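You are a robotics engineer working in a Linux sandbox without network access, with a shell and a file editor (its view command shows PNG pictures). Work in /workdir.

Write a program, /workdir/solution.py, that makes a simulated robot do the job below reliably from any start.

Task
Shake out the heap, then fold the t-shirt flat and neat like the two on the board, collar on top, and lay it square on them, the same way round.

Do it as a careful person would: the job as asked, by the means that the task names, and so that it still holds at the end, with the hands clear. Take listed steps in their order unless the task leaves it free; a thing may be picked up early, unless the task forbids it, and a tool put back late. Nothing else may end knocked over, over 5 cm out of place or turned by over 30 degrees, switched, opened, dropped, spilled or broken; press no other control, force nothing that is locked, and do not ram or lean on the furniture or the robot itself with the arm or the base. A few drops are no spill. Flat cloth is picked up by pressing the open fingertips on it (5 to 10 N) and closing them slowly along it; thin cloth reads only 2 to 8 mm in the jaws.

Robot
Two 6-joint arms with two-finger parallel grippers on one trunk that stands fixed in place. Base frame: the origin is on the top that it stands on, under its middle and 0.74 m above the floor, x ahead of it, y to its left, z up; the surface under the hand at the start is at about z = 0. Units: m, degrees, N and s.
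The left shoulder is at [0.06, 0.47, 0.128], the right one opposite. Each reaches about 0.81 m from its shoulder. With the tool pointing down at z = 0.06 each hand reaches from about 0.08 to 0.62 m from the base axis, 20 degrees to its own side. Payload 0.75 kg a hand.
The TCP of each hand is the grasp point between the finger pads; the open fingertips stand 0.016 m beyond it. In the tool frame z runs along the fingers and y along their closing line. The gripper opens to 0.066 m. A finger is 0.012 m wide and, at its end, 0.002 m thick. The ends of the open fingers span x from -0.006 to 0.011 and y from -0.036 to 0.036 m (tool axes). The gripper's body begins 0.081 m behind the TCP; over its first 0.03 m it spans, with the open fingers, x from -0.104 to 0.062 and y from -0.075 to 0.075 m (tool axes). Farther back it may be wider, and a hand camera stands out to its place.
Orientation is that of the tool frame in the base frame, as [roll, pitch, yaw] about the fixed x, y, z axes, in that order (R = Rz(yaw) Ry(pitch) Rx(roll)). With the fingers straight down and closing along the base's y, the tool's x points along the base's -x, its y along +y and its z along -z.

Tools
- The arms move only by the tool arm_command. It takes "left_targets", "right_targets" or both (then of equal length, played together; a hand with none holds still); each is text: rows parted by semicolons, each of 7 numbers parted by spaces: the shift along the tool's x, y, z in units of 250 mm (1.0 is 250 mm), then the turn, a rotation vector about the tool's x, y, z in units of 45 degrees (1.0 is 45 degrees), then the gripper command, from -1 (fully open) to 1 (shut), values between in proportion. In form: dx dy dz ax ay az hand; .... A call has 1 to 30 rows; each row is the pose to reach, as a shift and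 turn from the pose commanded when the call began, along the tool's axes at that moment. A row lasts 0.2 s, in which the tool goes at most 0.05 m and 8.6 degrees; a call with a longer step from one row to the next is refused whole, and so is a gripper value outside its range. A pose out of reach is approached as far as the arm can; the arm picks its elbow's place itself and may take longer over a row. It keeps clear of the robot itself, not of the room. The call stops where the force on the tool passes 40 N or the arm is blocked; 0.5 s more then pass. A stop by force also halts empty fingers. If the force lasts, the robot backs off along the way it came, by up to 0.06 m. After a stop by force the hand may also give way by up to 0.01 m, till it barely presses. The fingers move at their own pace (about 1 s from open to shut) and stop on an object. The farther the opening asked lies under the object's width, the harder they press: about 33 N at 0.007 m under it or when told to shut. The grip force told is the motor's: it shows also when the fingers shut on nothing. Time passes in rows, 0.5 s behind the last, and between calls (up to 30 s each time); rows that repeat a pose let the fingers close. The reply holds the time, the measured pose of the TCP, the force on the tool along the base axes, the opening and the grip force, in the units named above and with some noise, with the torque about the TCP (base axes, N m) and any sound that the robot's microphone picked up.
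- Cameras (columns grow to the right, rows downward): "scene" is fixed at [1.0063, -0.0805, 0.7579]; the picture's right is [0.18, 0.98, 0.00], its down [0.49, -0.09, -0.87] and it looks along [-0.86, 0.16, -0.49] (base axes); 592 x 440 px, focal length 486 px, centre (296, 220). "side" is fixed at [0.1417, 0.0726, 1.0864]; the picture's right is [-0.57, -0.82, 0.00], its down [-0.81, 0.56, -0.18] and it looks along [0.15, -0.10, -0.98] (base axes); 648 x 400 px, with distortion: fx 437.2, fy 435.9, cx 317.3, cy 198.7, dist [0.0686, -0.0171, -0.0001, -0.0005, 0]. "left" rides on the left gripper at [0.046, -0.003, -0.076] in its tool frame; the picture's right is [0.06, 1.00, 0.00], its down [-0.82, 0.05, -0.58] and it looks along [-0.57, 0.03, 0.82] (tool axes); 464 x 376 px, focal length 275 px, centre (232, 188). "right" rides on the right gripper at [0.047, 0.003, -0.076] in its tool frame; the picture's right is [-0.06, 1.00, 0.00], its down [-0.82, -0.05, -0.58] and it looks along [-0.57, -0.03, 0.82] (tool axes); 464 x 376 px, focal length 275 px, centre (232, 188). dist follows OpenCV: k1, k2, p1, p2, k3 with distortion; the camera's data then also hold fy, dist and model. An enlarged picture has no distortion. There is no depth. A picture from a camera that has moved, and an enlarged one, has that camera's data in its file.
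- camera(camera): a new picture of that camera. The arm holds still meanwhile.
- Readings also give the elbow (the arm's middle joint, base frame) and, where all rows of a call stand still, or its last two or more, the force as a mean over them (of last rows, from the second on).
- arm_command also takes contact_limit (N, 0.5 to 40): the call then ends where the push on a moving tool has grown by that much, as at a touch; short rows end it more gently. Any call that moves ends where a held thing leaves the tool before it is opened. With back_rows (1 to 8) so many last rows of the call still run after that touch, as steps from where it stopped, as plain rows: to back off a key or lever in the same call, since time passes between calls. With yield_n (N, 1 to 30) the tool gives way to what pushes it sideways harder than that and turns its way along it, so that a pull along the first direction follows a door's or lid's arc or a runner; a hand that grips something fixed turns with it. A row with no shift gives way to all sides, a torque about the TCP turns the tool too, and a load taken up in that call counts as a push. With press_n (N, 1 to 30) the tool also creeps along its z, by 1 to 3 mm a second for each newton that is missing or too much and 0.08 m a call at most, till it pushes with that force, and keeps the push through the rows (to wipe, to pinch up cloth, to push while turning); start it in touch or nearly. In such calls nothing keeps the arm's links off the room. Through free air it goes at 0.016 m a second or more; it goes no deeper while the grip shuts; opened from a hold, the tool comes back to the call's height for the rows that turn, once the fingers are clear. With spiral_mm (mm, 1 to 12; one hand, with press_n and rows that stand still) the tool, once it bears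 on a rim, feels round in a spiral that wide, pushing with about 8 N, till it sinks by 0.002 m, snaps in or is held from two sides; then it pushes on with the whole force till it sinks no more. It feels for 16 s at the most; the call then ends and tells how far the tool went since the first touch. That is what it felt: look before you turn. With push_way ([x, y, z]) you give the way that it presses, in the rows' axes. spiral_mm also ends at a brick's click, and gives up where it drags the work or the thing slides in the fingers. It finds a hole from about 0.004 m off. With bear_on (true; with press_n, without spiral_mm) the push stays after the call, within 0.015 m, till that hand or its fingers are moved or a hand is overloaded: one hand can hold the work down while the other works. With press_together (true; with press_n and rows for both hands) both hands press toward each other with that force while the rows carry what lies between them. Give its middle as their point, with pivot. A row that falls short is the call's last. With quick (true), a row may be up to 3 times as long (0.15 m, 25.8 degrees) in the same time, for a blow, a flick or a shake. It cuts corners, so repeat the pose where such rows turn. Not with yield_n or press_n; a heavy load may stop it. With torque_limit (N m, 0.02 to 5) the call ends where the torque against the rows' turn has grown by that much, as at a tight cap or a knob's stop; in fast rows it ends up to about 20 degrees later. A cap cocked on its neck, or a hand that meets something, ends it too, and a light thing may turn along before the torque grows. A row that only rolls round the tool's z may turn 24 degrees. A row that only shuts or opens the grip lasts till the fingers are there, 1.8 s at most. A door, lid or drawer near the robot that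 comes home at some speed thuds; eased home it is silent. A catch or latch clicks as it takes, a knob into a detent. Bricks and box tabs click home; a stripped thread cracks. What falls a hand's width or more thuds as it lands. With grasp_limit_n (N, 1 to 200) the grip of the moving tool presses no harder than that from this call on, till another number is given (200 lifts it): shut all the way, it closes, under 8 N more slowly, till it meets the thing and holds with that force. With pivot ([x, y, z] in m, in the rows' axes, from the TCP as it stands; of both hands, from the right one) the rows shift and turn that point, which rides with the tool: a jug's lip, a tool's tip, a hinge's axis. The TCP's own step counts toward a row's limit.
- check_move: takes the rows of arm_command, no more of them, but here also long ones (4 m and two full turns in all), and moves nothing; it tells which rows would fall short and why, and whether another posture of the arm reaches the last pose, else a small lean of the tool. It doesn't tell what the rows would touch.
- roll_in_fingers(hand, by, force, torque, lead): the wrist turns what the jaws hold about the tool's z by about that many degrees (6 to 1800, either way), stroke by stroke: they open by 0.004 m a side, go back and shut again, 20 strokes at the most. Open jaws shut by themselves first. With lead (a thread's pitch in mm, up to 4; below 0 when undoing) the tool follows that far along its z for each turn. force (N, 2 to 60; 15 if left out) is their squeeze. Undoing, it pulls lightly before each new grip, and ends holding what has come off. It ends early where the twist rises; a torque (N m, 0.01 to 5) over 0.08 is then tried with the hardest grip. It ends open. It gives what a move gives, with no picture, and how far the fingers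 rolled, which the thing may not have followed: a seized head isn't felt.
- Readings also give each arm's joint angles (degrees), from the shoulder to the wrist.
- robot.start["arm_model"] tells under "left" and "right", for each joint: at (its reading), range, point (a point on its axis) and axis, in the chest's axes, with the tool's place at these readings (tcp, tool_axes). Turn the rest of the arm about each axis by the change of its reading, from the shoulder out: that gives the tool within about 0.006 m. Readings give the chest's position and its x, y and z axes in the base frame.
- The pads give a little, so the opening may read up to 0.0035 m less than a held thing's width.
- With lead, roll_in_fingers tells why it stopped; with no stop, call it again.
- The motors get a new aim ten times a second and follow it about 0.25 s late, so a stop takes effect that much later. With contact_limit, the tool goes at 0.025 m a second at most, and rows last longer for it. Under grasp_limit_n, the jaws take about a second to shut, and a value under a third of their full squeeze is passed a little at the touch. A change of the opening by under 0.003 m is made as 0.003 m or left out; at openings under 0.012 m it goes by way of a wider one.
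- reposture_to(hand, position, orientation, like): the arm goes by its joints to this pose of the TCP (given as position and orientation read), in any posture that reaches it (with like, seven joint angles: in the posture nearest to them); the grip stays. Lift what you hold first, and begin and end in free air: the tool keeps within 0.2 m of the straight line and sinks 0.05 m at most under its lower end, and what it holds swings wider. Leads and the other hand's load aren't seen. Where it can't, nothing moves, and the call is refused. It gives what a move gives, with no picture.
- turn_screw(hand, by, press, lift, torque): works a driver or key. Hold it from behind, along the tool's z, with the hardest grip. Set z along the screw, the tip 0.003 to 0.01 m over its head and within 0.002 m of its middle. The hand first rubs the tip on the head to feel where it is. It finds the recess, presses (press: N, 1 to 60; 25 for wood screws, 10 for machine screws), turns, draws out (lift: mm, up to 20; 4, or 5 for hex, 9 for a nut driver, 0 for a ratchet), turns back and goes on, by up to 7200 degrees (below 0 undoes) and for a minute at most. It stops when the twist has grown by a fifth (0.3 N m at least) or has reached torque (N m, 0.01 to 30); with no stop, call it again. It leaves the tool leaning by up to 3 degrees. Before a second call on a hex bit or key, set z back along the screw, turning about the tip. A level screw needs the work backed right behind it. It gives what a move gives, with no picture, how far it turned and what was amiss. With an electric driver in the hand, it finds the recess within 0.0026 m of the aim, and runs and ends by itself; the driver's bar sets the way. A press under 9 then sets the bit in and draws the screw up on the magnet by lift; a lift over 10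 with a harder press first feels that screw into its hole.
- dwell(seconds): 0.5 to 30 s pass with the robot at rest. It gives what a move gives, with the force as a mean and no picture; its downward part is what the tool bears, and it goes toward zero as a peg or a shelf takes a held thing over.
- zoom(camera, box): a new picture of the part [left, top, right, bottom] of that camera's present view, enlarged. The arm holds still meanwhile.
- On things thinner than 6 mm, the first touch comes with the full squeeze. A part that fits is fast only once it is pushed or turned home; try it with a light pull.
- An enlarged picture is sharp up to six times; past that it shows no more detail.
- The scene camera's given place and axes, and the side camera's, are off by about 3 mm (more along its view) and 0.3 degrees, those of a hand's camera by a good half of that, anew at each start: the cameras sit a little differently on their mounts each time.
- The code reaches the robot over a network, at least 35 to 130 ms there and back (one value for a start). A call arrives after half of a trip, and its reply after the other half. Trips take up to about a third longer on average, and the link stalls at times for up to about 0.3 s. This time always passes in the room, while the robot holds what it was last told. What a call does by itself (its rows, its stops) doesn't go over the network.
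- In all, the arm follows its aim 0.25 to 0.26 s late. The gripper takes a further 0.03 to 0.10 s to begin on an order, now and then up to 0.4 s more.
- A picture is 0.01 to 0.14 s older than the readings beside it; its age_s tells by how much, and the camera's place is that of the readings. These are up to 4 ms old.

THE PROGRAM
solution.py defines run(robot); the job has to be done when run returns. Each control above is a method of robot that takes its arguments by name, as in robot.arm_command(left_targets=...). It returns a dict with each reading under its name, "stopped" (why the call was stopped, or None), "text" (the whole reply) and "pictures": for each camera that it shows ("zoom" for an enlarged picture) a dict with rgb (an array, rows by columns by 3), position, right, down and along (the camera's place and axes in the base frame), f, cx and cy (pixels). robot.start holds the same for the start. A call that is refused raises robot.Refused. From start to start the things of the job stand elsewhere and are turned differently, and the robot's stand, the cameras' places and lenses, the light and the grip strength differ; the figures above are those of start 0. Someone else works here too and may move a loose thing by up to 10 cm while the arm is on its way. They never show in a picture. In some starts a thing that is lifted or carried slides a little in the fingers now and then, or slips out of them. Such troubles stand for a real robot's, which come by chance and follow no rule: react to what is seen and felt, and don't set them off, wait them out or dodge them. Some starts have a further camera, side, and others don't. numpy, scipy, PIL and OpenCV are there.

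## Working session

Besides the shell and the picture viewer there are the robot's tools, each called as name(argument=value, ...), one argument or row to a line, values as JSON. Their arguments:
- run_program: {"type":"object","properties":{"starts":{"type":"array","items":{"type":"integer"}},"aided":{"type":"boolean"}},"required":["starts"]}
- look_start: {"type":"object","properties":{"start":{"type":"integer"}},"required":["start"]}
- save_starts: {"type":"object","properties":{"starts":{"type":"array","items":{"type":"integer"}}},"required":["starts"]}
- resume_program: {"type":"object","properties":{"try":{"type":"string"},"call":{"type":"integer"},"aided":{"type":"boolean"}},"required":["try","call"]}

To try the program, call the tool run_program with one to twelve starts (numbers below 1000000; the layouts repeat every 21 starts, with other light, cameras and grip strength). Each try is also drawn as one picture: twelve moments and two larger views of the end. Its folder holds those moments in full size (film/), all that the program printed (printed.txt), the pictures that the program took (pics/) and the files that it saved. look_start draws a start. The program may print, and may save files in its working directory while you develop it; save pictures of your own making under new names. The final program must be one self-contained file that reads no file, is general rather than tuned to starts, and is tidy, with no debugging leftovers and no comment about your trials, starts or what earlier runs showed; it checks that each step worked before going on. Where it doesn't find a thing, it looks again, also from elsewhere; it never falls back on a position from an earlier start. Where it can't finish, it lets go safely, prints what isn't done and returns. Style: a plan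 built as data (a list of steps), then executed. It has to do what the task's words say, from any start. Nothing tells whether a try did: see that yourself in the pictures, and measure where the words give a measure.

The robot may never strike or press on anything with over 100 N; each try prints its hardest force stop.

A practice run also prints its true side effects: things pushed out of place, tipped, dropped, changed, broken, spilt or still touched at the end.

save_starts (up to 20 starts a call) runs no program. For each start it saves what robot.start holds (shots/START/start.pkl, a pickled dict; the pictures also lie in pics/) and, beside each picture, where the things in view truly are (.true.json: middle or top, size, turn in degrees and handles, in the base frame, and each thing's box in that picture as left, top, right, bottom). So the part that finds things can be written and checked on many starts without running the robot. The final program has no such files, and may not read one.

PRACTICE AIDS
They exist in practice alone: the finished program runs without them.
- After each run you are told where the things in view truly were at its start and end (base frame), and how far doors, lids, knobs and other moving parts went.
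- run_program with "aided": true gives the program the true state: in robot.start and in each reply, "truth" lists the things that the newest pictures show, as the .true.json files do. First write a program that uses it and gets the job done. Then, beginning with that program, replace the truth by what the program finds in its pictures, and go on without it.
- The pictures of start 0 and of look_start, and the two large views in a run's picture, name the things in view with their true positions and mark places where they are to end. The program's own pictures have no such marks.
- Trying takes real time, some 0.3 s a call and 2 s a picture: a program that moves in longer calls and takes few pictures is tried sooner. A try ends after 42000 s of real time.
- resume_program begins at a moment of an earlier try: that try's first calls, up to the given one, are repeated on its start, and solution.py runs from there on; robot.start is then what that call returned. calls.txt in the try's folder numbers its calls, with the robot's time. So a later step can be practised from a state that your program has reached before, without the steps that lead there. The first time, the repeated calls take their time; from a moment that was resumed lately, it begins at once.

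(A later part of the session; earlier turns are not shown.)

```bash
cd /workdir; cat src/f_board.py; diff src_v13/f_board.py src/f_board.py; diff src_v13/g_job.py src/g_job.py
```

```text
SHOWN, TAPER = np.array([0.205, 0.231]), 0.06  # the pile's outline, which narrows toward its lower end
NAME = np.array([-0.007, 0.005])  # where the line of letters lies on the folded shirts
STEPS = np.arange(14) * 0.015  # how far a stroke has gone
DRIFT = 0.12  # a stroke may go astray by that share of its length
DRAG = dict(press_n=9, push_way=np.array([0, 0, -1]))
GYRATION = 0.18  # friction holds the board back as if at that radius
LEEWAY = 0.027, 20  # the board is back in its place within that shift and turn
FEET = [(0, 0, MAST_FOOT + 0.004), (0.06, 0.47, 0.118), (-0.075, 0.47, 0.078)]  # the mast, the left arm and the housing behind it, as x, y, radius
RIM = 0.129  # the t of the board's bare rim, beyond the collars
LOOKOUT = pose((-0.09, 0.172, 0.4), tilt=35, lean=5, roll=-150, opening=JAWS)  # the left hand's camera looks down on the bay


class Glimpse:
    """The pile as a camera shows it near where it is expected: the rays to its outline and the places of its print."""

    def __init__(self, sight, tint, expected, margin, fingertips=None):
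        self.eye, self.light, self.pivot = sight.eye, sight.light, fingertips
        searched = sight.seen & sight.behind(expected, margin)
        red = sight.coloured(tint) & searched
        self.cloth = largest(closed(red, 0.012), red)
        require(area(self.cloth) > 0.008, 'the pile is not seen')
        self.marks = GRID[(depth_in(self.cloth) > 0.008) & (sight.light > -0.45) & (sight.strength < 0.2)]
        edge = outline(self.cloth)[::2]
        fingers = grown(depth_in((sight.light < -0.75) & (sight.strength < 0.25)) > 0.018, 0.022)
        hidden = ~searched | (~sight.clear if fingertips is None else fingers)
        self.rays = raised(edge[~lookup(grown(hidden, 0.006), edge)], sight.height) - sight.eye

    def places(self, rays, height, tilt=(0, 0, 0)):
        """Where rays meet a level. A hand is turned by an unknown tilt about its fingertips."""
        eye = self.eye
        if self.pivot is not None:
            turn = Rotation.from_rotvec(tilt)
            eye, rays = self.pivot + turn.apply(eye - self.pivot), turn.apply(rays)
        return eye[:2] + rays[:, :2] * ((height - eye[2]) / rays[:, 2:])

    def rough_frame(self):
        """The print lies toward the hem."""
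        require(len(self.marks) > 20, 'the way round of the pile is not seen')
        middle, _, angle = cv2.minAreaRect(GRID[self.cloth].astype(np.float32))
        away = bearing(middle - self.marks.mean(0))
        return Frame(middle, away + wrap(angle - away, 90))


class Portrait:
    """The pile's top shirt from above: its outline, the frame of its print, and the signs of creases. A pleat makes the
    print shorter or bows its line of letters, and a crumpled shirt is unevenly lit."""

    def __init__(self, glimpse, angle, top):
        require(len(glimpse.marks) * CELL ** 2 > PRINT_AREA / 2, 'the front of the shirt does not show')
        marks = glimpse.places(raised(glimpse.marks, top - 0.005) - glimpse.eye, top)
        self.name, self.edge = lettering(marks, angle), glimpse.places(glimpse.rays, top - 0.013)
        s, t = self.name.local(marks).T
        self.shrinkage, self.bow = PRINT_HEIGHT + np.percentile(t, 1), np.polyfit(s / 0.06, t, 2, w=t > -0.016)[0]
        plain = (depth_in(glimpse.cloth) > 0.012) & ~grown(painted(cv2.convexHull(glimpse.marks.astype(np.float32))[:, 0]), 0.008)
        shade, weight = (cv2.GaussianBlur(field * plain, (0, 0), 8) for field in (glimpse.light, 1.0))
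        plain &= self.name.local(GRID)[..., 1] < 0.01
        self.mottle = abs(cv2.GaussianBlur(glimpse.light, (0, 0), 0.8)[plain] - shade[plain] / weight[plain]).sum() / max(plain.sum(), 1)


def outside(glimpses, pile, top, size=SHOWN, tilt=(0, 0, 0)):
    """How far each ray passes outside the pile, along s and along t, at the level where it comes closest."""
    levels = [np.vstack([glimpse.places(glimpse.rays, height, tilt) for glimpse in glimpses]) for height in np.linspace(0.018, top - 0.01, 3)]
    local = pile.local(levels)
    off = abs(local) - size / 2 + np.maximum(-local[..., 1:], 0) * (TAPER, 0)
    return off[off.max(2).argmin(0), np.arange(off.shape[1])]


def fit_pile(glimpses, guess, top, share=0.5):
    """The pile's frame that agrees best with the glimpses, whatever the tilt of the hand. That share of their rays must fit."""
    def off(values):
        return outside(glimpses, Frame(values[:2], values[2]), top, values[3:5], values[5:])

    def misses(values):
        return np.r_[off(values).max(1), (values[3:5] - SHOWN).repeat(20) * 0.3, values[5:] * 0.1]

    require(sum(len(glimpse.rays) for glimpse in glimpses) > 40, 'the pile is not seen')
    values = [*guess.origin, guess.angle, *SHOWN, 0, 0, 0]
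    for loss in ('soft_l1', 'cauchy'):
        values = optimize.least_squares(misses, values, loss=loss, f_scale=0.003, x_scale=[1, 1, 300, 1, 1, 3, 3, 3]).x
    fitting = (abs(off(values)) < 0.006) & (off(values) < 0.006).all(1, keepdims=True)
    require(fitting.any(1).mean() > share and fitting.sum(0).min() > 20, 'the pile is not made out')
    return Frame(values[:2], values[2])


class Strokes:
    """The ways to drag the board with fingertips that press on a surface and lean. A stroke takes a hitch some way, both
    in the board's own axes, and so moves the board along an arc. Places are complex here: t - is."""

    def __init__(self, hitches, surface, closings, leans):
        self.surface, self.stances = surface, np.transpose(list(itertools.product(closings, leans)))
        s, t, self.ways = np.transpose([(s, t, way) for s, t in hitches for way in range(0, 360, 15)])
        self.hitches, way = t - 1j * s, np.exp(1j * np.radians(self.ways))
        self.wrists, self.failures = self.hitches - (HAND + FINGERTIP) * np.sin(np.radians(np.median(leans))), np.zeros(len(s))
        rates = (self.hitches.conj() * way).imag / (GYRATION ** 2 + abs(self.hitches) ** 2)
        self.turns = rates[:, None] * STEPS
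        self.shifts = (way - 1j * rates * self.hitches)[:, None] * STEPS * np.exp(0.5j * self.turns) * np.sinc(self.turns / 2 / np.pi)

    def frames(self, start, kind, steps):
        shifts = self.shifts[kind, :steps + 1]
        return [Frame(start.place((-shift.imag, shift.real)), start.angle + np.degrees(turn)) for shift, turn in zip(shifts, self.turns[kind])]

    def hitch(self, kind):
        return -self.hitches[kind].imag, self.hitches[kind].real

    def poses(self, kind, frames):
        """The left hand's poses for a stroke through the frames."""
        ways, leans = self.stances
        poses = np.stack([standing('left', raised(frame.place(self.hitch(kind)), self.surface), frame.angle + ways, leans, PINCH)
                          for frame in frames], 1)
        gaps = clearance('left', poses.reshape(-1, 7), []).reshape(len(poses), -1).min(1)
        best = np.argmin(60 * np.maximum(0.025 - gaps, 0) + abs(leans - leans[0]) / 20 + (poses[:, :, ROLL] ** 2).max(1) / 130 ** 2)
        require(gaps[best] > 0.004, 'the hand has no room')
        return poses[best]

    def search(self, start, goal, shift, turn, discs):
        """The first strokes (kind, steps) of the best ways to get that near the goal and keep the board off the discs (x, y, radius)."""
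        places, angles, costs = np.array([complex(*start.origin)]), np.radians([start.angle]), np.zeros(1)
        firsts, found = None, []
        for _ in range(4):
            places = places[:, None, None] + np.exp(1j * angles)[:, None, None] * self.shifts
            angles = angles[:, None, None] + self.turns
            facing = np.exp(1j * angles)
            hand, wrist = (places + facing * part[:, None] for part in (self.hitches, self.wrists))
            lack = np.maximum(abs(abs(wrist - complex(*SHOULDER['left'][:2])) - 0.39) - 0.17, 0) + np.maximum(0.11 - abs(hand + 0.01), 0)
            for x, y, radius in discs:
                local = (complex(x, y) - places) / facing
                gap = np.hypot(np.maximum(abs(local.real) - BOARD[1] / 2, 0), np.maximum(abs(local.imag) - BOARD[0] / 2, 0))
                lack += np.maximum(radius + DRIFT * STEPS - gap, 0)
            costs = (costs[:, None, None] + 0.02 + 0.03 * self.failures[:, None] + 0.1 * STEPS + 4 * lack.cumsum(2) + (STEPS == 0)).ravel()
            places, angles = places.ravel(), angles.ravel()
            left = np.hypot(abs(places - complex(*goal.origin)), shift / turn * wrap(np.degrees(angles) - goal.angle))
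            left = np.maximum(left - shift / 3, 0)
            best = np.argsort(costs + left)[:30000]
            cells = np.rint(np.column_stack([places[best].real, places[best].imag, 0.25 * angles[best]]) / 0.015)
            best = best[np.sort(np.unique(cells, axis=0, return_index=True)[1])[:600000 // self.turns.size]]
            firsts = best if firsts is None else firsts[best // self.turns.size]
            places, angles, costs = places[best], angles[best], costs[best]
            found += zip(costs + 3 * left[best] + 0.3 * (left[best] > shift / 2), firsts)
        return [divmod(first, len(STEPS)) for first in dict.fromkeys(first for _, first in sorted(found))]


class Board:
    """Finds the board with the pile, and slides it about with the left hand. Only that hand reaches it where it belongs."""

    def __init__(self, arms, eyes, hands):
        self.arms, self.eyes, self.hands = arms, eyes, hands
        self.home, self.top, self.lag, self.lost = None, PILE_TOP, 0.01, False
        self.by_pile = Strokes(lattice(0.065, 0.08, 0.07), PILE_TOP, range(0, 360, 45), (0, -15, 15))
        self.by_rim = Strokes([(s, RIM) for s in (-0.09, -0.045, 0, 0.045, 0.09)], BOARD_TOP, [-90], (-23, -17, -12))

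    def glimpse_from(self, there, expected, margin):
        self.arms.move(*self.hands.release(['left']), leg({'left': there}, 0.5, swing=True), leg({'left': there}, rows=2))
        return Glimpse(self.eyes.sight('left', self.top - 0.005), self.eyes.tint, expected, margin, self.arms.measured('left')[:3])

    def glimpse(self, expected, margin, back, height):
        """Look at a place with the left hand's camera, from nearer its shoulder."""
        back = min(back, distance(expected.origin, SHOULDER['left'][:2]) - 0.21)
        spot = Frame(expected.origin, azimuth('left', expected.origin)).place((0, -back))
        tilt = max(bearing((height + 0.045, back + 0.046)) - 47, -22)
        return self.glimpse_from(pose(raised(spot, height), tilt=tilt, opening=JAWS), expected, margin)

    def from_afar(self, expected, margin):
        """The glimpses of the fixed cameras."""
        self.hands.park()
        glimpses = []
        for camera in self.eyes.cameras:
            with contextlib.suppress(Trouble):
                glimpses.append(Glimpse(self.eyes.sight(camera, self.top - 0.005), self.eyes.tint, expected, margin))
        return glimpses

    def locate(self, expected, share=0.5, margin=0.05):
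        """Find the pile near where it is expected: with the fixed cameras and, if they do not make it out, the hand's as well."""
        glimpses = self.from_afar(expected, margin)
        with contextlib.suppress(Trouble):
            return self.eyes.note_pile(fit_pile(glimpses, expected, self.top))
        glimpses += [self.glimpse(expected, margin + 0.03, *view) for view in ((0.2, 0.27), (0.1, 0.27), (0.2, 0.13))]
        self.eyes.note_pile(fit_pile(glimpses, expected, self.top, share))

    def find(self):
        """Find the pile afresh: first where it was, or where the fixed cameras saw other cloth, then all round behind the mast."""
        seen = sorted((GRID[blob].mean(0) for blob in blobs(self.eyes.elsewhere & grown(self.eyes.top, 0.1), 0.004)), key=np.linalg.norm)
        guesses = [place for place in seen if distance(place, SHOULDER['left'][:2]) < 0.65][:1]
        guesses += [SHOULDER['left'][:2] + 0.45 * heading(angle) for angle in (-135, -165, -110)]
        for guess in ([self.eyes.pile.origin] if self.eyes.pile else []) + guesses:
            with contextlib.suppress(Trouble):
                middle = GRID[self.glimpse(Frame(guess, 0), 0.15, 0.2, 0.27).cloth].mean(0)
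                return self.locate(self.glimpse(Frame(middle, 0), 0.12, 0.2, 0.27).rough_frame())
        raise Trouble('the pile is not found')

    def track(self, expected):
        """Find the pile where it is expected, or else afresh. The new shirt's outline is less true than that of the others."""
        self.eyes.note_pile(expected)
        try:
            self.locate(expected, 0.3 if self.top > PILE_TOP else 0.5)
        except Trouble:
            self.find()
        self.lost = False

    def rim_place(self, hitch, height):
        """Where a hitch lies, as the board's wooden border shows at that height to the hand just above it."""
        def rate(place):
            return lookup(closeness, place(border)).sum(1) - 100 * distance(place(hitch)[:, 0], pile.place(hitch))

        sight, pile, half = self.eyes.sight('left', height), self.eyes.pile, BOARD / 2 - 0.002
        near = sight.seen & (distance(GRID, pile.place(hitch)) < 0.1)
        table = near & (sight.light >= np.percentile(sight.light[near], 85))
        red, yellow = -np.diff(sight.tint - np.median(sight.tint[table], 0)).transpose(2, 0, 1)
        wood = sight.seen & (yellow > 0.12) & (red > 0) & (red < 1.6 * yellow) & (sight.light > sight.light[table].mean() - 1)
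        closeness, border = ndimage.gaussian_filter(wood * 2.0, 1.5), lattice(*half, 0.005)
        border = border[(abs(border) > half - 0.001).any(1)]
        board, rating = best_frame(rate, pile.origin, pile.angle + np.arange(-15, 15.1, 1.5), 0.05, 0.002)
        require(rating > 8, 'the rim of the board is not seen')
        return board.place(hitch)

    def press(self, spot):
        """Bring the fingertips just over the pile's height above a spot, and press down till they sink no more."""
        self.arms.move(leg({'left': changed(spot, z=PILE_TOP + 0.01)}, 0.08), strictly=True)
        for _ in range(6):
            before = self.arms.aim['left']
            self.arms.move(leg({'left': before}, rows=8), **DRAG)
            if before[Z] - self.arms.aim['left'][Z] < 0.004:
                break

    def hitch_on(self, spot, hitch):
        """Set the fingertips on a hitch. The rim is narrow: aim at it by eye, and see that they have come down on it."""
        fingers, outward = tool_axes('left', spot[None])[0, :, 2], self.eyes.pile.axes[1]
        above, near = ({'left': spot + pose(fingers / fingers[2] * height + (0, 0, 0.013))} for height in (0.13, 0.035))
        self.arms.move(*self.hands.release(['left']), leg(above, 0.6, swing=True))
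        self.arms.move(leg(near, 0.3), leg(near), strictly=True)
        if hitch[1] != RIM:
            return self.press(changed(spot, xy=spot[:2] + self.arms.aim['left'][:2] - self.arms.measured('left')[:2]))
        spot = changed(spot, xy=self.rim_place(hitch, BOARD_TOP) + self.arms.aim['left'][:2] - self.arms.measured('left')[:2])
        for _ in range(4):
            self.press(spot)
            tip = self.arms.measured('left')
            on_pile = tip[Z] > BOARD_TOP + THICKNESS
            beyond = -0.008 if on_pile else (tip[:2] - self.rim_place(hitch, tip[Z] - 0.005)) @ outward
            if not on_pile and beyond < 0.009:
                return
            self.arms.move(leg({'left': changed(tip, z=PILE_TOP + THICKNESS, opening=PINCH)}, 0.15), strictly=True)
            spot[:2] -= min(beyond, 0.012) * outward
        raise Trouble('the fingers do not come down on the rim')

    def stroke(self, poses):
        """Take the board along under the pressing fingertips. Overshoot by what the arm lags."""
        poses[:, :3] += self.arms.aim['left'][:3] - poses[0, :3]
        way, end = unit(poses[-1, :2] - poses[-2, :2]), poses[-1, :2]
        beyond = changed(poses[-1], xy=end + self.lag * way)
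        self.arms.move(*(leg({'left': p}, 0.1) for p in [*poses[1:], beyond, beyond]), **DRAG)
        self.lag = np.clip(self.lag + (end - self.arms.aim['left'][:2]) @ way, 0.005, 0.03)

    def pat(self, places):
        """Pat the top shirt down at these places of the pile."""
        legs, pile = self.hands.release(['left']), self.eyes.pile
        for place in pile.place(places):
            down = self.hands.pinches({'left': (place, pile.axes[1])}, leeway=0, surface=PILE_TOP)[0]['left']
            down = changed(down, opening=0.05)
            up = {'left': changed(down, z=self.top + 0.05)}
            legs += [leg(up, 0.45), leg({'left': down}, 0.2), leg({'left': down}), leg(up, 0.2)]
        self.arms.move(*legs)

    def portrait(self):
        """Look down on the pile in the bay. The hand always stands the same way, so its camera errs the same way."""
        return Portrait(self.glimpse_from(LOOKOUT, self.eyes.pile, 0.09), self.eyes.pile.angle, self.top)

    def is_at(self, goal, shift, turn):
        pile = self.eyes.pile
        return not self.lost and distance(pile.origin, goal.origin) < shift and abs(wrap(pile.angle - goal.angle)) < turn

    def is_away(self):
        return self.home and not self.is_at(self.home, *LEEWAY)

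    def bring(self, goal, shift, turn, cloth=()):
        """Slide the board till it is that near the goal, looking after each stroke. It keeps off the robot and the cloth.
        Once the shirt is on the pile, the fingers would spoil it there and take the rim instead."""
        discs = FEET + [(*place, 0.008) for place in cloth]
        strokes = self.by_rim if self.top > PILE_TOP else self.by_pile
        if self.lost:
            with contextlib.suppress(Trouble):
                self.track(self.eyes.pile)
        for _ in range(9):
            if self.is_at(goal, shift, turn):
                return
            for kind, steps in strokes.search(self.eyes.pile, goal, shift, turn, discs)[:30]:
                frames = strokes.frames(self.eyes.pile, kind, steps)
                with contextlib.suppress(Trouble):
                    poses = strokes.poses(kind, frames)
                    break
            else:
                raise Trouble('there is no way to move the board')
            hitch, used = strokes.hitch(kind), strokes.hitches == strokes.hitches[kind]
            strokes.failures, self.lost = 0.6 * strokes.failures + used, True
            self.hitch_on(poses[0], hitch)
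            self.stroke(poses)
            self.track(frames[-1])
            strokes.failures -= used * (distance(self.eyes.pile.place(hitch), frames[0].place(hitch)) > STEPS[steps] / 3)
        require(self.is_at(goal, shift, turn), 'the board does not get to its place')
7a8
> FEET = [(0, 0, MAST_FOOT + 0.004), (0.06, 0.47, 0.118), (-0.075, 0.47, 0.078)]  # the mast, the left arm and the housing behind it, as x, y, radius
67,68c68,69
< def fit_pile(glimpses, guess, top):
<     """The pile's frame that agrees best with the glimpses, whatever the tilt of the hand."""
---
> def fit_pile(glimpses, guess, top, share=0.5):
>     """The pile's frame that agrees best with the glimpses, whatever the tilt of the hand. That share of their rays must fit."""
80c81
<     require(fitting.any(1).mean() > 0.5 and fitting.sum(0).min() > 20, 'the pile is not made out')
---
>     require(fitting.any(1).mean() > share and fitting.sum(0).min() > 20, 'the pile is not made out')
146c147
<         self.home, self.top, self.lag = None, PILE_TOP, 0.01
---
>         self.home, self.top, self.lag, self.lost = None, PILE_TOP, 0.01, False
170c171
<     def locate(self, expected, margin=0.05):
---
>     def locate(self, expected, share=0.5, margin=0.05):
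176c177
<         self.eyes.note_pile(fit_pile(glimpses, expected, self.top))
---
>         self.eyes.note_pile(fit_pile(glimpses, expected, self.top, share))
190c191,192
<         """Find the pile where it is expected, or else afresh."""
---
>         """Find the pile where it is expected, or else afresh. The new shirt's outline is less true than that of the others."""
>         self.eyes.note_pile(expected)
192c194
<             self.locate(expected)
---
>             self.locate(expected, 0.3 if self.top > PILE_TOP else 0.5)
194a197
>         self.lost = False
264c267,268
<         return distance(self.eyes.pile.origin, goal.origin) < shift and abs(wrap(self.eyes.pile.angle - goal.angle)) < turn
---
>         pile = self.eyes.pile
>         return not self.lost and distance(pile.origin, goal.origin) < shift and abs(wrap(pile.angle - goal.angle)) < turn
272c276
<         discs = [(0, 0, MAST_FOOT + 0.004), (*SHOULDER['left'][:2], 0.118)] + [(*place, 0.008) for place in cloth]
---
>         discs = FEET + [(*place, 0.008) for place in cloth]
273a278,280
>         if self.lost:
>             with contextlib.suppress(Trouble):
>                 self.track(self.eyes.pile)
285c292
<             strokes.failures = 0.6 * strokes.failures + used
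---
>             strokes.failures, self.lost = 0.6 * strokes.failures + used, True
13c13
< SETBACKS = 25  # the job is given up after so many setbacks
---
> SETBACKS = 8  # the job is given up after so many setbacks in one step
377c377
<     job, steps, index, setbacks = Job(robot), [step for _, step, *_ in PLAN], 0, 0
---
>     job, steps, index, setbacks = Job(robot), [step for _, step, *_ in PLAN], 0, [0] * len(PLAN)
386,387c386,387
<             setbacks += 1
<             if setbacks > SETBACKS or job.arms.reading['time_s'] > latest:
---
>             setbacks[index] += 1
>             if setbacks[index] > SETBACKS or job.arms.reading['time_s'] > latest:
```

```bash
cd /workdir; cat src/g_job.py; cat dev/shim.py
```

```text
HANG, STRETCH, LEAN_BACK = 0.28, 0.006, 18  # how high and how taut the shirt hangs from its middle, and how the fingers lean
DRAW = (0.31, 0.26), (0.24, 0.235), (0.05, 0.05), (0, 0.025)  # the way down from there, as t and height: the hem trails before it settles
# The way of the hands over the pile, as s and height: down and across, then back over the first layer.
FORTH = (0.08, 0.365), (-0.1075, 0.2)
BACK = (-0.05, 0.125), (0, 0.06), (0.0825, 0.022)
OVERHANG, TAUT = 0.047, 0.01  # more cloth beyond the right hand would droop into a pleat; the hands pull that far apart
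PATS = (0.08, -0.085), (-0.08, -0.085), (-0.08, 0), (-0.08, 0.07), (0.08, 0.07), (0.08, 0)
DRAWN = dict(hem=0.06, left=0.06, right=0.12, blind=0.16)  # the higher the hands end a lay, the nearer its tail lies for the next pinch
INBOARD = 0, 0.04, 0.08  # the right hand cannot always reach a corner, and then pinches that far from it
LAYS, BLIND_LAYS = 12, 8  # a shirt that is not open after so many lays, or so many blind ones in a row, is shaken out afresh
RETAKES = 2  # the doubled shirt is pinched anew so many times at the most
HEED, ASTRAY = 0.7, 0.016  # a fold comes to lie off its aim by that much at the most, and a repeat allows for that share of it
SETBACKS = 8  # the job is given up after so many setbacks in one step


def streak(history, *kinds):
    """How many of the last entries in a row are of these kinds."""
    return len(list(itertools.takewhile(kinds.__contains__, reversed(history))))


class Job:
    """The steps of the job. Each checks its result and raises Trouble if it falls short."""

    def __init__(self, robot):
        self.arms = Arms(robot)
        self.eyes = Eyes(robot, self.arms)
        self.hands = Hands(self.arms, self.eyes)
        self.board = Board(self.arms, self.eyes, self.hands)
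        self.tried, self.laid, self.takers, self.retakes = [], [], [], 0
        self.fold_drift, self.lay_drift = 0, np.zeros(2)

    def search(self, how, *arguments):
        """Search with the fixed cameras and, if they find nothing, again with the right hand's from above the table."""
        self.hands.park()
        with contextlib.suppress(Trouble):
            return how(*arguments)
        self.arms.move(leg({'right': OVERLOOK}, 0.5, swing=True), leg({'right': OVERLOOK}, rows=2))
        return how(*arguments, extra=['right'])

    def look(self, height=0.005):
        self.view = self.search(self.eyes.look, height)
        return self.view

    def survey(self):
        self.search(self.eyes.survey)
        self.sites = Sites(self.eyes)
        self.runway, self.berth, self.pocket = self.sites.runway(), self.sites.berth(), self.sites.pocket()

    def pinch(self, poses):
        """Pinch, and remember the places till the shirt has come up by them."""
        self.tried += [p[:2] for p in poses.values()]
        self.hands.pinch(poses, self.view)

    def hoist(self, places):
        self.hands.hoist(places)
        self.tried = []

    def tries_at(self, *places):
        return sum(distance(tried, place) < 0.012 or 0.5 * (distance(tried, place) < 0.03) for tried in self.tried for place in places)

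    def hangs(self):
        return any(self.arms.aim[hand][Z] > 0.12 for hand in self.hands.holding())

    def pick_up(self):
        """Take the shirt with one hand: by a corner, or else anywhere on the free table."""
        def plan(hand, tip):
            place = tip.grip + 0.015 * np.asarray(tip.inward)
            poses, cost = self.hands.pinches({hand: (place, tip.inward)})
            return cost / 10 - tip.boldness + self.tries_at(place) + abs(distance(place, SHOULDER[hand][:2]) - 0.33), poses

        view = self.look()
        depth = np.minimum(view.depth, view.room)
        require(depth.max() > 0.008, 'the shirt is not on the table')
        corners = [*tips(view), Tip(GRID.reshape(-1, 2)[depth.argmax()], (1, 0))]
        self.pinch(*cheapest_of(itertools.product([plan], HANDS, corners)))

    def trail(self, hand):
        """Shake the shirt in one hand and trail it along the table."""
        def aloft(t, z):
            places = raised(lane.place(np.outer(np.linspace(t, 0, 40), (0, 1))), z)
            return {hand: places[np.argmax(distance(places, SHOULDER[hand]) < REACH)]}

        self.hands.park([other(hand)])
        lane = self.sites.lane(hand)
        self.hoist(aloft(TRAIL - 0.1, TRAIL + 0.13))
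        self.hands.carry([stop(aloft(TRAIL, TRAIL + 0.03), 0.4), stop({hand: raised(lane.origin, 0.07)}, 0.3)])
        self.view, self.unseen, self.laid, self.takers = self.eyes.look(), None, [], []

    def shake_out(self):
        """Shake the shirt out. If it had to be picked up, do so again by the corner that hung lowest."""
        if self.hangs():
            with contextlib.suppress(Trouble):
                return self.trail(self.hands.holding()[0])
        self.put_down()
        self.pick_up()
        holder, = self.hands.holding()
        self.trail(holder)
        with contextlib.suppress(Miss):
            self.pinch(cheapest_of(self.corner_plans([holder]))[0])
            self.trail(other(holder))

    def lay(self, kind, landing, width, drop, tail=1, expected=None):
        """Hang the shirt from both hands, that far apart, shake it, and draw it onto the table. It hangs that far down,
        must not touch too soon, and trails from the landing along t or, with a tail of -1, against it."""
        def aloft(height):
            shifts = itertools.product(np.arange(-0.1, 0.11, 0.02), np.arange(0, 0.3, 0.01), (0, -12, -24))
            for aside, short, turn in sorted(shifts, key=lambda shift: np.abs(shift) @ (1.5, 1, 0.002)):
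                frame = Frame(landing.place((aside, tail * (0.44 - short))), landing.angle + turn)
                there = abreast(frame, width, 0, height)
                reached = all(distance(p, SHOULDER[hand]) < REACH and distance(p[:2], SHOULDER[hand][:2]) > 0.23 for hand, p in there.items())
                ahead = frame.local((0, 0))[1] < -0.035
                if reached and ahead and lookup(self.eyes.sweep, frame.place(lattice(0.15, 0.01, 0.05))).min() > -0.025:
                    return there, 0.44 - short
            raise Trouble('there is no room to hang the shirt')

        landing = landing or self.sites.landing(width)
        self.hoist(aloft(max(drop + 0.04, 0.47))[0])
        self.unseen, self.expected = landing.local(GRID)[..., 1] * tail < 0.02, expected
        self.laid.append(kind)
        start, travel = aloft(drop + 0.02)
        above = abreast(landing, width, 0, max(drop - 1.05 * travel, DRAWN[kind]))
        ends = abreast(landing, width, 0, 0.03 if tail > 0 else 0.055)
        self.hands.carry([stop(start, 0.3, line_turn(self.arms.aim, start)), stop(above, 0.25, line_turn(start, above)), stop(ends, 0.2)])

    def hold(self, places, ways, ends, leeway=90):
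        """The pinches for the hands that are given a way of closing, and their cost. Both go on from their places to their ends."""
        require(all(lookup(self.eyes.room, places[hand]) > 0.005 for hand in ways), 'those places are not on the free table')
        turn = line_turn(places, ends)
        require(abs(turn) < 125, 'the arms would cross')
        targets = {hand: (places[hand], way) for hand, way in ways.items()}
        return self.hands.pinches(targets, ends, turn, leeway, kept=[hand for hand in HANDS if hand not in ways])

    def by_corners(self, corners, inboard):
        """Plan to lay the shirt out from a corner for each hand; a hand that is given none keeps its hold. The hem is best:
        two of its corners, or one with the nearer of the two that are held. The right hand may take it short of its corner.
        Else corners far apart are good, but one hand must not do all the taking, which twists the shirt."""
        taken = {hand: tip for hand, tip in zip(HANDS, corners) if tip}
        places = {hand: taken[hand].grip if hand in taken else self.arms.aim[hand][:2] for hand in HANDS}
        apart = min(distance(*places.values()), 0.52)
        require(taken and apart > 0.15, 'the corners are too close')
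        if len(taken) == 1:
            (free, tip), = taken.items()
            hem = tip.is_hem and self.arms.holds(free) and apart < min(distance(self.arms.aim[free][:2], tip.grip), 0.37)
        else:
            hem = span_hem(self.view, *corners)
        if inboard:
            require(hem and 'right' in taken, 'that is not the hem')
            places['right'] = places['right'] + inboard * max(taken['right'].ways, key=(places['left'] - places['right']).dot)
        width = HEM_HOLD - inboard if hem else min(round(apart + 0.05, 2), 0.43)
        landing = Frame(self.runway.place((-inboard / 2, 0)), self.runway.angle)
        poses, cost = self.hold(places, {hand: tip.inward for hand, tip in taken.items()}, abreast(landing, width, 0, 0))
        cost = cost / 20 - np.mean([tip.boldness + 0.3 * tip.is_square - self.tries_at(places[hand]) for hand, tip in taken.items()])
        if hem:
            expected = Frame(self.runway.place((0, -SIDE_GRIPS[0, 1])), self.runway.angle)
            return cost - 1.5 - len(taken) / 2 + 8 * inboard + streak(self.laid, 'hem'), poses, ('hem', landing, width, 0.46, 1, expected)
        cost += 0.5 * any(tip.is_hem for tip in taken.values()) * (len(self.hands.holding()) == 2)
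        cost += 0.45 * max(streak(self.takers, list(taken)) - 1, 0)
        return cost - 2 * apart + 0.3 * len(taken), poses, ('blind', None, width, 0.39 if apart > 0.42 else 0.49)

    def corner_plans(self, holding):
        corners = [tip for tip in tips(self.view) if all(distance(tip.grip, self.arms.aim[hand][:2]) > 0.1 for hand in holding)][:6]
        pairs = [pair for pair in itertools.permutations(corners, 2) if not holding or len(holding) == 2 and span_hem(self.view, *pair)]
        pairs += [(None, tip) if hand == 'left' else (tip, None) for hand in holding for tip in corners]
        return list(itertools.product([self.by_corners], pairs, INBOARD))

    def by_side(self, side, inboard):
        """Plan to lay the open shirt in the berth from one of its sides, so that it ends face up. The sleeve on that side
        falls over the front. Drawn away from the mast, that is the left one, which does no harm."""
        tail, width = side if self.shirt.face_up else -side, SIDE_HOLD + 0.25 * inboard
        landing = Frame(self.berth.place((0.14 * tail, SIDE_GRIPS[:, 1].mean())), self.berth.angle + 90)
        places = dict(zip(HANDS, self.shirt.side_grips(side, inboard, self.sites.access['left'])))
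        poses, cost = self.hold(places, dict.fromkeys(HANDS, self.shirt.axes[0]), abreast(landing, width, 0, 0))
        cost = cost / 20 + 5 * inboard + self.tries_at(*places.values())
        kind, drop, worth = ('left', 0.33, 4.5) if tail < 0 else ('right', 0.38, 3.9)
        return cost - worth + streak(self.laid, 'left', 'right') + 1.5 * streak(self.laid, kind), poses, (kind, landing, width, drop, tail, self.berth)

    def by_middle(self):
        """The line of the cross fold, the pinches at its ends and the slack between them, if the shirt lies face up and
        flat enough. The more often it has been laid, the less is asked."""
        def plan(*insets):
            places = {hand: fold.place((s, 0)) for hand, s in zip(HANDS, (far + insets[0], near - insets[1]))}
            poses, cost = self.hold(places, dict.fromkeys(HANDS, fold.axes[1]), abreast(self.pocket, 2 * SIDE, 0, 0), 0)
            return cost + 40 * sum(insets) + 2 * self.tries_at(*places.values()), fold, poses, np.clip(2 * SIDE - near + far, 0, 0.02)

        shirt, lays = self.shirt, len(self.laid) - self.laid.count('blind')
        grace, narrowing = 0.005 * min(lays, 4), 0.002 * np.clip(lays - 5, 0, 4)
        require(shirt and area(self.view.marks) > 0.7 * PRINT_AREA and not streak(self.laid, 'right'), 'the shirt does not lie open and face up')
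        name = lettering(shirt.marks, shirt.angle)
        foot = np.percentile(name.local(shirt.marks)[:, 1], 2)
        require(abs(wrap(name.angle - shirt.angle)) < 13 and abs(foot + PRINT_HEIGHT) < 0.011, 'the front of the shirt is wrinkled')
        middle = Frame(name.place((0, foot - FOOT)), name.angle)
        hem, top = borders(self.view, middle, 1, (-0.08, 0.08))
        fold = Frame(middle.place((0, np.clip(np.mean([hem, top]) - 0.002, -0.022, 0.003) + self.fold_drift)), middle.angle)
        far, near = np.median(borders(self.view, fold, 0, -np.arange(0.01, 0.07, 0.01)), 1).clip(-SIDE - 0.01, SIDE + 0.01)
        require(hem.max() < HEM + 0.055 + grace and top.min() > COLLAR - 0.05 - grace, 'the shirt does not lie flat')
        require(far < narrowing - 0.159 and near > 0.149 - narrowing and near - far > 0.315 - narrowing, 'a side of the shirt is folded in')
        return cheapest_of(itertools.product([plan], *[(0.022, 0.036, 0.05)] * 2))

    def find_shirt(self):
        """Look at the shirt. If it lies open, with its collar away from the left arm, let go of it for a clear view."""
        self.hands.park([hand for hand in HANDS if not self.arms.holds(hand)])
        self.view, self.shirt = self.eyes.look(), None
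        if self.unseen is not None:
            fits = (Shirt(self.view, near, self.unseen) for near in dict.fromkeys((self.expected, None)))
            self.shirt = next((fit for fit in fits if fit.is_open() and abs(wrap(fit.angle + 30)) < 85), None)
        if self.shirt and self.hands.holding():
            self.hands.park()
            self.find_shirt()

    def next_lay(self):
        """The best pinches for another lay, and how to lay the shirt from them."""
        sides = list(itertools.product([self.by_side], (-1, 1), INBOARD)) if self.shirt else []
        return cheapest_of(sides + self.corner_plans(self.hands.holding()))

    def spread(self):
        """Lay the shirt out by ever better grips, till it lies face up and can be taken by its middle."""
        ropes = 0
        for count in itertools.count():
            require(not self.hangs(), 'the shirt hangs from a hand')
            self.find_shirt()
            with contextlib.suppress(Trouble):
                return self.by_middle()
            ropes = ropes + 1 if area(self.view.cloth) < 0.042 and self.unseen is not None else 0
            require(ropes < 2, 'the shirt is twisted')
            poses, how = self.next_lay()
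            worthwhile = count < 2 * LAYS if how[0] != 'blind' else count < LAYS and streak(self.laid, 'blind') < BLIND_LAYS
            require(worthwhile, 'the shirt does not come to lie flat')
            with contextlib.suppress(Trouble):
                self.pinch(poses)
                self.takers.append(list(poses))
                self.lay(*how)

    def fold_across(self):
        """Hang the shirt from its middle and draw it down with the hem half underneath."""
        def across(frame, t, z):
            return abreast(Frame(frame.place((grips.mean(), 0)), frame.angle), np.ptp(grips) + slack + STRETCH, t, z)

        self.hands.park()
< truncated lines 239-287 >
... over(s, z):
                return lengthwise(pile, self.foot[0] + s, self.foot[1] + taut, PILE_TOP + z)

            taut = grips + (-TAUT / 2, TAUT / 2)
            lift = [stop(lengthwise(piece, 0.07, taut, 0.2), 0.25), stop(lengthwise(piece, 0.05, taut, 0.46), 0.25),
                    stop(over(0.08, 0.42), 0.2, wrap(pile.angle - piece.angle))]
            return lift, *([stop(over(s, z), 0.15) for s, z in way] for way in (FORTH, BACK))

        def plan(aside, back, *signs):
            grips = self.grips - (0, back)
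            places = lengthwise(piece, SIDE_FOLD - aside, grips, 0)
            targets = {hand: (places[hand], sign * piece.axes[0]) for hand, sign in zip(HANDS, signs)}
            poses, cost = self.hands.pinches(targets, leeway=45, flips=[0], opening=DEEP_PINCH)
            return cost + 1000 * (back + 2 * aside) + self.hands.route(sum(ways(grips), []), poses)[1], poses

        self.measure_piece()
        pile, piece = self.eyes.pile, self.piece
        self.foot = (0, FOOT_OF_PILE - max(self.name_height - NAME_HEIGHT, 0) / 2) - self.lay_drift
        self.pinch_through(*cheapest_of(itertools.product([plan], (0, 0.008), (0, 0.012, 0.024), (1, -1), (1, -1))))
        self.board.top, self.retakes = PILE_TOP + THICKNESS, 0
        lift, forth, back = ways(piece.local([self.arms.aim[hand][:2] for hand in HANDS])[:, 1])
        self.hands.carry(lift)
        self.hands.carry(forth, exact=True)
        self.hands.carry(back, exact=True)
        self.hands.park(['right'])
        self.board.pat(PATS)

    def inspect(self):
        """See from above that the shirt lies smooth, and square on the one below. Note how far it is off its aim."""
        shirt, below = self.board.portrait(), Frame(self.model.name.place(-NAME), self.model.name.angle)
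        require(shirt.shrinkage < 0.004 and shirt.bow < 0.002 and shirt.mottle < 0.028, 'the shirt is creased')
        name = below.local(shirt.name.origin)
        self.lay_drift = HEED * np.clip(name - self.foot - (0, self.name_height), -ASTRAY, ASTRAY)
        require(all(np.percentile(abs(below.local(shirt.edge)), 99, 0) < FOLDED / 2 + 0.02), 'cloth juts out of the pile')
        require(all(abs(name - (0, 0.008)) < (0.018, 0.028)), 'the shirt lies off the middle')
        require(abs(wrap(shirt.name.angle - below.angle)) < 10, 'the shirt lies askew')

    def put_back(self):
        if self.board.is_away():
            self.board.bring(self.board.home, *LEEWAY)

    def put_down(self):
        """If the shirt hangs from a hand, let it down onto the free table."""
        if self.hangs():
            self.take_aside()

    def take_aside(self):
        hand, spot = self.hands.holding()[0], self.pocket.place((0.06, 0.1))
        self.hands.park([other(hand)])
        self.hoist({hand: raised(spot, 0.55)})
        self.hands.carry([stop({hand: raised(spot, 0.1)}, 0.4)])

    def make_room(self):
        """After a mishap at the pile, get the shirt off it and the board back to its place."""
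        if self.board.top > PILE_TOP:
            with contextlib.suppress(Trouble):
                if not self.hands.holding():
                    self.pick_up()
            if not self.hands.holding():
                pile = self.eyes.pile
                self.hands.park()
                self.hands.pinch(self.hands.pinches({'left': (pile.origin, pile.axes[0])}, surface=PILE_TOP + 0.006)[0], None)
            self.take_aside()
            self.board.top = PILE_TOP
        if self.board.home:
            self.board.track(self.eyes.pile)
            self.put_back()

    def withdraw(self):
        """Leave things safe, however far the job has got."""
        for action in self.put_down, self.hands.park, self.put_back, self.hands.park:
            with contextlib.suppress(Trouble):
                action()


# The steps: what each does, how, the step to go back to if it goes wrong, and up to which second that is worth while.
# After a mere miss a step is begun again.
PLAN = [('look the table over', Job.survey, Job.survey, 300),
        ('make room', Job.make_room, Job.make_room, 1850),
        ('shake out the heap', Job.shake_out, Job.shake_out, 1850),
        ('spread the shirt', Job.spread, Job.shake_out, 1850),
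        ('fold the shirt across', Job.fold_across, Job.spread, 1950),
        ('check the cross fold', Job.measure_piece, Job.shake_out, 1850),
        ('fetch the board', Job.fetch, Job.fetch, 2200),
        ('fold the sides under on the pile', Job.fold_sides, Job.make_room, 2000),
        ('check the shirt on the pile', Job.inspect, Job.make_room, 1400),
        ('put the board back', Job.put_back, Job.put_back, 2400)]


def run(robot):
    job, steps, index, setbacks = Job(robot), [step for _, step, *_ in PLAN], 0, [0] * len(PLAN)
    while index < len(PLAN):
        name, step, fallback, latest = PLAN[index]
        print(f"{job.arms.reading['time_s']:.0f} s: {name}")
        try:
            step(job)
            index += 1
        except Trouble as trouble:
            print(f'Could not {name}: {trouble}.')
            setbacks[index] += 1
            if setbacks[index] > SETBACKS or job.arms.reading['time_s'] > latest:
                break
            index = index if isinstance(trouble, Miss) else steps.index(fallback)
    job.withdraw()
    undone = [name for name, step, *_ in PLAN[index:] if step is not Job.put_back or job.board.is_away()]
    print(f"Not done: {', '.join(undone)}." if undone else 'Done.')


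# ---- development shim
import json, sys, time, traceback
_run, _LOG, _T0 = run, open('log.txt', 'w'), time.time()
def say(*a): print(*a, file=_LOG, flush=True)
def r3(v, n=3): return np.round(np.asarray(v, float), n).tolist()
class TimeUp(BaseException): pass
class Logged:
    def __init__(s, robot):
        s.r, s.start, s.Refused, s.n, s.cpu, s.t, s.last = robot, robot.start, robot.Refused, 0, time.process_time(), 0, robot.start
    def __getattr__(s, name):
        def call(**k):
            if time.time() - _T0 > CAP * 60 and not FINISHING[0]: raise TimeUp()
            cpu = time.process_time() - s.cpu; s.n += 1
            try: r = getattr(s.r, name)(**k)
            except s.Refused as e: s.n -= 1; say('REFUSED', name, e); raise
            finally: s.cpu = time.process_time()
            s.t = r.get('time_s', s.t); s.last = r
            where = '/'.join(f.name for f in traceback.extract_stack()[:-1] if f.name not in ('run', 'call', 'send', 'move', '<module>', 'w', '<listcomp>', 'co2', 'p2'))
            where = where.split('/')[-3:]
            o = f"[{s.n} t={s.t:.1f} w={time.time()-_T0:.0f} cpu={cpu:.2f}] {name} {'/'.join(where)} " + ' '.join(f'{a}={v.count(";")+1 if a.endswith("targets") else v}' for a, v in k.items())
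            for cam, p in (r.get('pictures') or {}).items() if name in ('camera', 'zoom') else ():
                cam = cam if name == 'camera' else 'z' + k['camera']
                cv2.imwrite(f'my{s.n:03d}_{cam}.png', p['rgb'][..., ::-1]); json.dump({a: np.asarray(v).tolist() for a, v in p.items() if a != 'rgb'}, open(f'my{s.n:03d}_{cam}.json', 'w'))
            if r.get('stopped'): o += f" STOP={r['stopped']}"
            for h in HANDS:
                if h + '_targets' in k:
                    o += f"\n     {h[0]} p={r[h+'_position']} o={r[h+'_orientation']} F={r[h+'_contact_force']} op={r[h+'_opening']} gf={r[h+'_grip_force']} q={[round(q) for q in r[h+'_joint angles']]}"
            if name == 'arm_command':
                extra = [l for l in r['text'].splitlines() if not l.startswith(('left_', 'right_', 'time_s', 'chest')) and l.strip()]
                if extra: o += '\n     TEXT ' + ' | '.join(extra)[:400]
            say(o)
            for t in r.get('truth') or []:
                if t['name'].endswith('t-shirt') and 'own_corners' in t and (name not in ('camera', 'zoom') or k['camera'] != 'side'):
                    say('     TRUTH', json.dumps({a: t.get(a) for a in ('own_corners', 'neck', 'top_z', 'lies_open')}))
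            return r
        return call
FINISHING = [False]
def run(robot):
    G = globals()
    c = robot.start['pictures']['scene']['position'] if 'scene' in robot.start.get('pictures', {}) else (0, 0)
    V = VARIANTS.get((round(float(c[0]), 3), round(float(c[1]), 3)), {}); G.update(V); say('variant', V); print('variant', V)
    R = Logged(robot)
    for t in robot.start.get('truth') or []: say('START', t)
    def snap():
        if SNAP: R.camera(camera='scene')
    def after(cls, name, fn):
        old = getattr(cls, name)
        def w(self, *a, **k):
            o = old(self, *a, **k); fn(self, o, *a); return o
        setattr(cls, name, w)
    def sent(self, o, rows, options):
        for h, p in rows.items(): say(f'     {h[0]} aim={r3(p[-1,:3])} {r3(p[-1,3:6],0)} got={r3(self.measured(h)[:3])} {r3(self.measured(h)[3:6],0)}')
    after(Arms, 'send', sent)
    after(Hands, 'hoist', lambda *a: snap())
    def closeup(cam, points):
        P = robot.start['pictures'].get(cam)
        if P is None or not SNAP: return
        u, v = project(P, np.asarray(points, float)); h, w = P['rgb'].shape[:2]
        box = [int(max(u.min(), 0)), int(max(v.min(), 0)), int(min(u.max(), w - 1)), int(min(v.max(), h - 1))]
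        if box[2] - box[0] > 20 and box[3] - box[1] > 20:
            with contextlib.suppress(R.Refused): R.zoom(camera=cam, box=box)
    def carried(self, o, *a):
        if sys._getframe(2).f_code.co_name in ('lay', 'trail', 'put_down'): return
        P = [self.arms.aim[h][:3] for h in HANDS]
        closeup('scene', [p * (1, 1, k) + (x, y, 0.05 * k) for p in P for k in (0, 1) for x in (-.16, .16) for y in (-.12, .12)])
    after(Hands, 'carry', carried)
    def portrait(s, near=True):
        p = s.eyes.pile
        for cam in ('side', 'scene'): closeup(cam, [raised(c, z) for c in corners(p, BOARD + 0.08) for z in (0, 0.09)])
        if SNAP and near:
            with contextlib.suppress(Trouble): s.glimpse(p, 0.1, 0.1, 0.27)
            for t in R.last.get('truth') or []: say('  NOW', t)
    after(Job, 'put_back', lambda s, o: s.board.top > PILE_TOP and portrait(s.board))
    before0 = Board.pat
    def pat2(s, *a):
        s.hands.park(); portrait(s, near=False); return before0(s, *a)
    Board.pat = pat2
    after(Job, 'measure_piece', lambda s, o: closeup('side', [raised(s.piece.place((a, b)), 0) for a in (-.3, .3) for b in (-.04, .29)]))
    after(Shirt, '__init__', lambda s, o, *a: say(f'  SHIRT n={R.n} o={r3(s.origin)} a={s.angle:.1f} up={s.face_up} shown={s.shown:.2f} lack={s.lacking:.2f} cov={s.covered:.2f} stray={s.stray:.2f} open={s.is_open()}'))
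    after(Job, 'survey', lambda s, o: say('  SITES', *[f'{r3(f.origin)} {f.angle}' for f in (s.runway, s.berth, s.pocket)]))
    co = G['cheapest_of']
    def co2(plans, *m):
        why = []
        def p2(plan, *c):
            tag = plan.__name__ + ':' + ','.join('-' if a is None else ('H' if a.is_hem else 'q' if a.is_square else 'o') if isinstance(a, Tip) else str(a) for a in c)
            try: o = plan(*c); why.append((round(float(o[0]), 1), tag)); return o
            except Trouble as e: why.append((999, tag + ' ' + str(e)[-12:])); raise
        try: return co([(p2, *p) for p in plans], *m)
        finally: say('  CHOICE', sys._getframe(1).f_code.co_name, sorted(why)[:4], [w[1] for w in why if w[0] == 999 and ('side' in w[1] or 'H,H' in w[1])][:4])
    G['cheapest_of'] = co2
    def before(cls, name, fn):
        old = getattr(cls, name)
        def w(self, *a, **k):
            fn(self, *a); return old(self, *a, **k)
        setattr(cls, name, w)
    before(Job, 'lay', lambda s, kind, landing, *a: say(f"  LAY n={R.n} t={R.t:.0f} {kind} {a[:3]}"))
    bm = Job.by_middle
    def bm2(s):
        try: return bm(s)
        except Trouble as e: say('  MIDDLE', e); raise
    Job.by_middle = bm2
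    def piled(s, o, p):
        if TRUE and 'truth' in R.last and not any('board' in t['name'] for t in R.last['truth']): sys._getframe(2).f_locals['self'].glimpse(p, 0.1, 0.2, 0.27)
        T = sorted((t for t in R.last.get('truth') or [] if 'own_corners' not in t and 'tub' not in t['name']), key=lambda t: -t['centre'][2])
        say(f'  PILE n={R.n} {r3(p.origin)} {p.angle:.1f}', *[f"| {t['name'][:1]} {r3((p.origin - t['centre'][:2]) * 1000, 0)} {wrap(p.angle - t['yaw'] - 90):.0f}" for t in T])
    after(Eyes, 'note_pile', piled)
    after(Strokes, 'poses', lambda s, o, k, fr: say(f'  STROKE ({-s.hitches[k].imag:.2f},{s.hitches[k].real:.2f}) {s.ways[k]:.0f}x{len(fr)-1} -> {r3(fr[-1].origin)} {fr[-1].angle:.1f}'))
    after(Board, 'rim_place', lambda s, o, h, z: say(f'  RIM n={R.n} shift={r3(s.eyes.pile.axes @ (o - s.eyes.pile.place(h)))} tip={r3(s.eyes.pile.axes @ (s.arms.measured("left")[:2] - o))} z={s.arms.measured("left")[Z]:.3f}', *[f"{t['name'][:1]}={t['centre'][:2]},{t['yaw'] + 90}" for t in R.last.get('truth') or [] if 'board' in t['name'] or 'folded' in t['name']]))
    bo = G['borders']
    def bo2(v, f, axis, lines):
        o = bo(v, f, axis, lines); say(f'  BORDERS n={R.n} axis={axis} {r3(np.asarray(o)[:, ::max(len(lines) // 3, 1)])}'); return o
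    G['borders'] = bo2
    after(Job, 'measure_piece', lambda s, o: say(f'  PIECE {r3(s.piece.origin)} {s.piece.angle:.1f} length={s.grips[1]:.3f}'))
    def nearer():
        with contextlib.suppress(R.Refused): R.zoom(camera='left', box=[110, 70, 370, 330])
    def judged(s, o):
        old = s.top == PILE_TOP
        if old: MODEL[:] = [o]; say(f'  BEFORE n={R.n}', *[t for t in R.last.get('truth') or [] if 'folded' in t['name']]); return
        a = MODEL[0].name.angle; b = Frame(MODEL[0].name.place(-NAME), a)
        t = f'off={r3(b.local(o.name.origin))} turn={wrap(o.name.angle - a):.1f} jut={r3(np.percentile(abs(b.local(o.edge)), 99, 0) - FOLDED / 2)} shrink={o.shrinkage:.4f} bow={o.bow:.4f} crease={o.mottle:.3f}'
        say(f'  JUDGE n={R.n} ' + t); nearer(); portrait(s)
    MODEL = []
    after(Board, 'portrait', judged)
    req = G['require']
    def soft(c, m):
        if not c and sys._getframe(1).f_code.co_name in SOFT: say('  SOFT', m); print('soft:', m)
        else: req(c, m)
    G['require'] = soft
    def staged(name, fn):
        def w(job):
            say(f'== {name} t={R.t:.0f} n={R.n}')
            try: fn(job)
            except Trouble as e:
                say('  TROUBLE', e, '/'.join(f'{f.name}:{f.lineno}' for f in traceback.extract_tb(e.__traceback__)[1:])); print(f't={R.t:.0f} n={R.n}', end=' '); snap(); raise
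        return w
    new = {fn: staged(name, getattr(Job, fn.__name__)) for name, fn, *_ in PLAN}
    PLAN[:] = [(name, new[fn], new[back], t) for name, fn, back, t in PLAN]
    try: _run(R)
    except TimeUp: print('TIME UP'); say('TIME UP')
    except Exception: say(traceback.format_exc()); print(traceback.format_exc()[-600:])
    FINISHING[0] = True
    for cam in robot.start['pictures']:
        if cam in ('side', 'scene'): R.camera(camera=cam)
    print(f't={R.t:.0f} calls={R.n} wall={(time.time()-_T0)/60:.0f} min')
```

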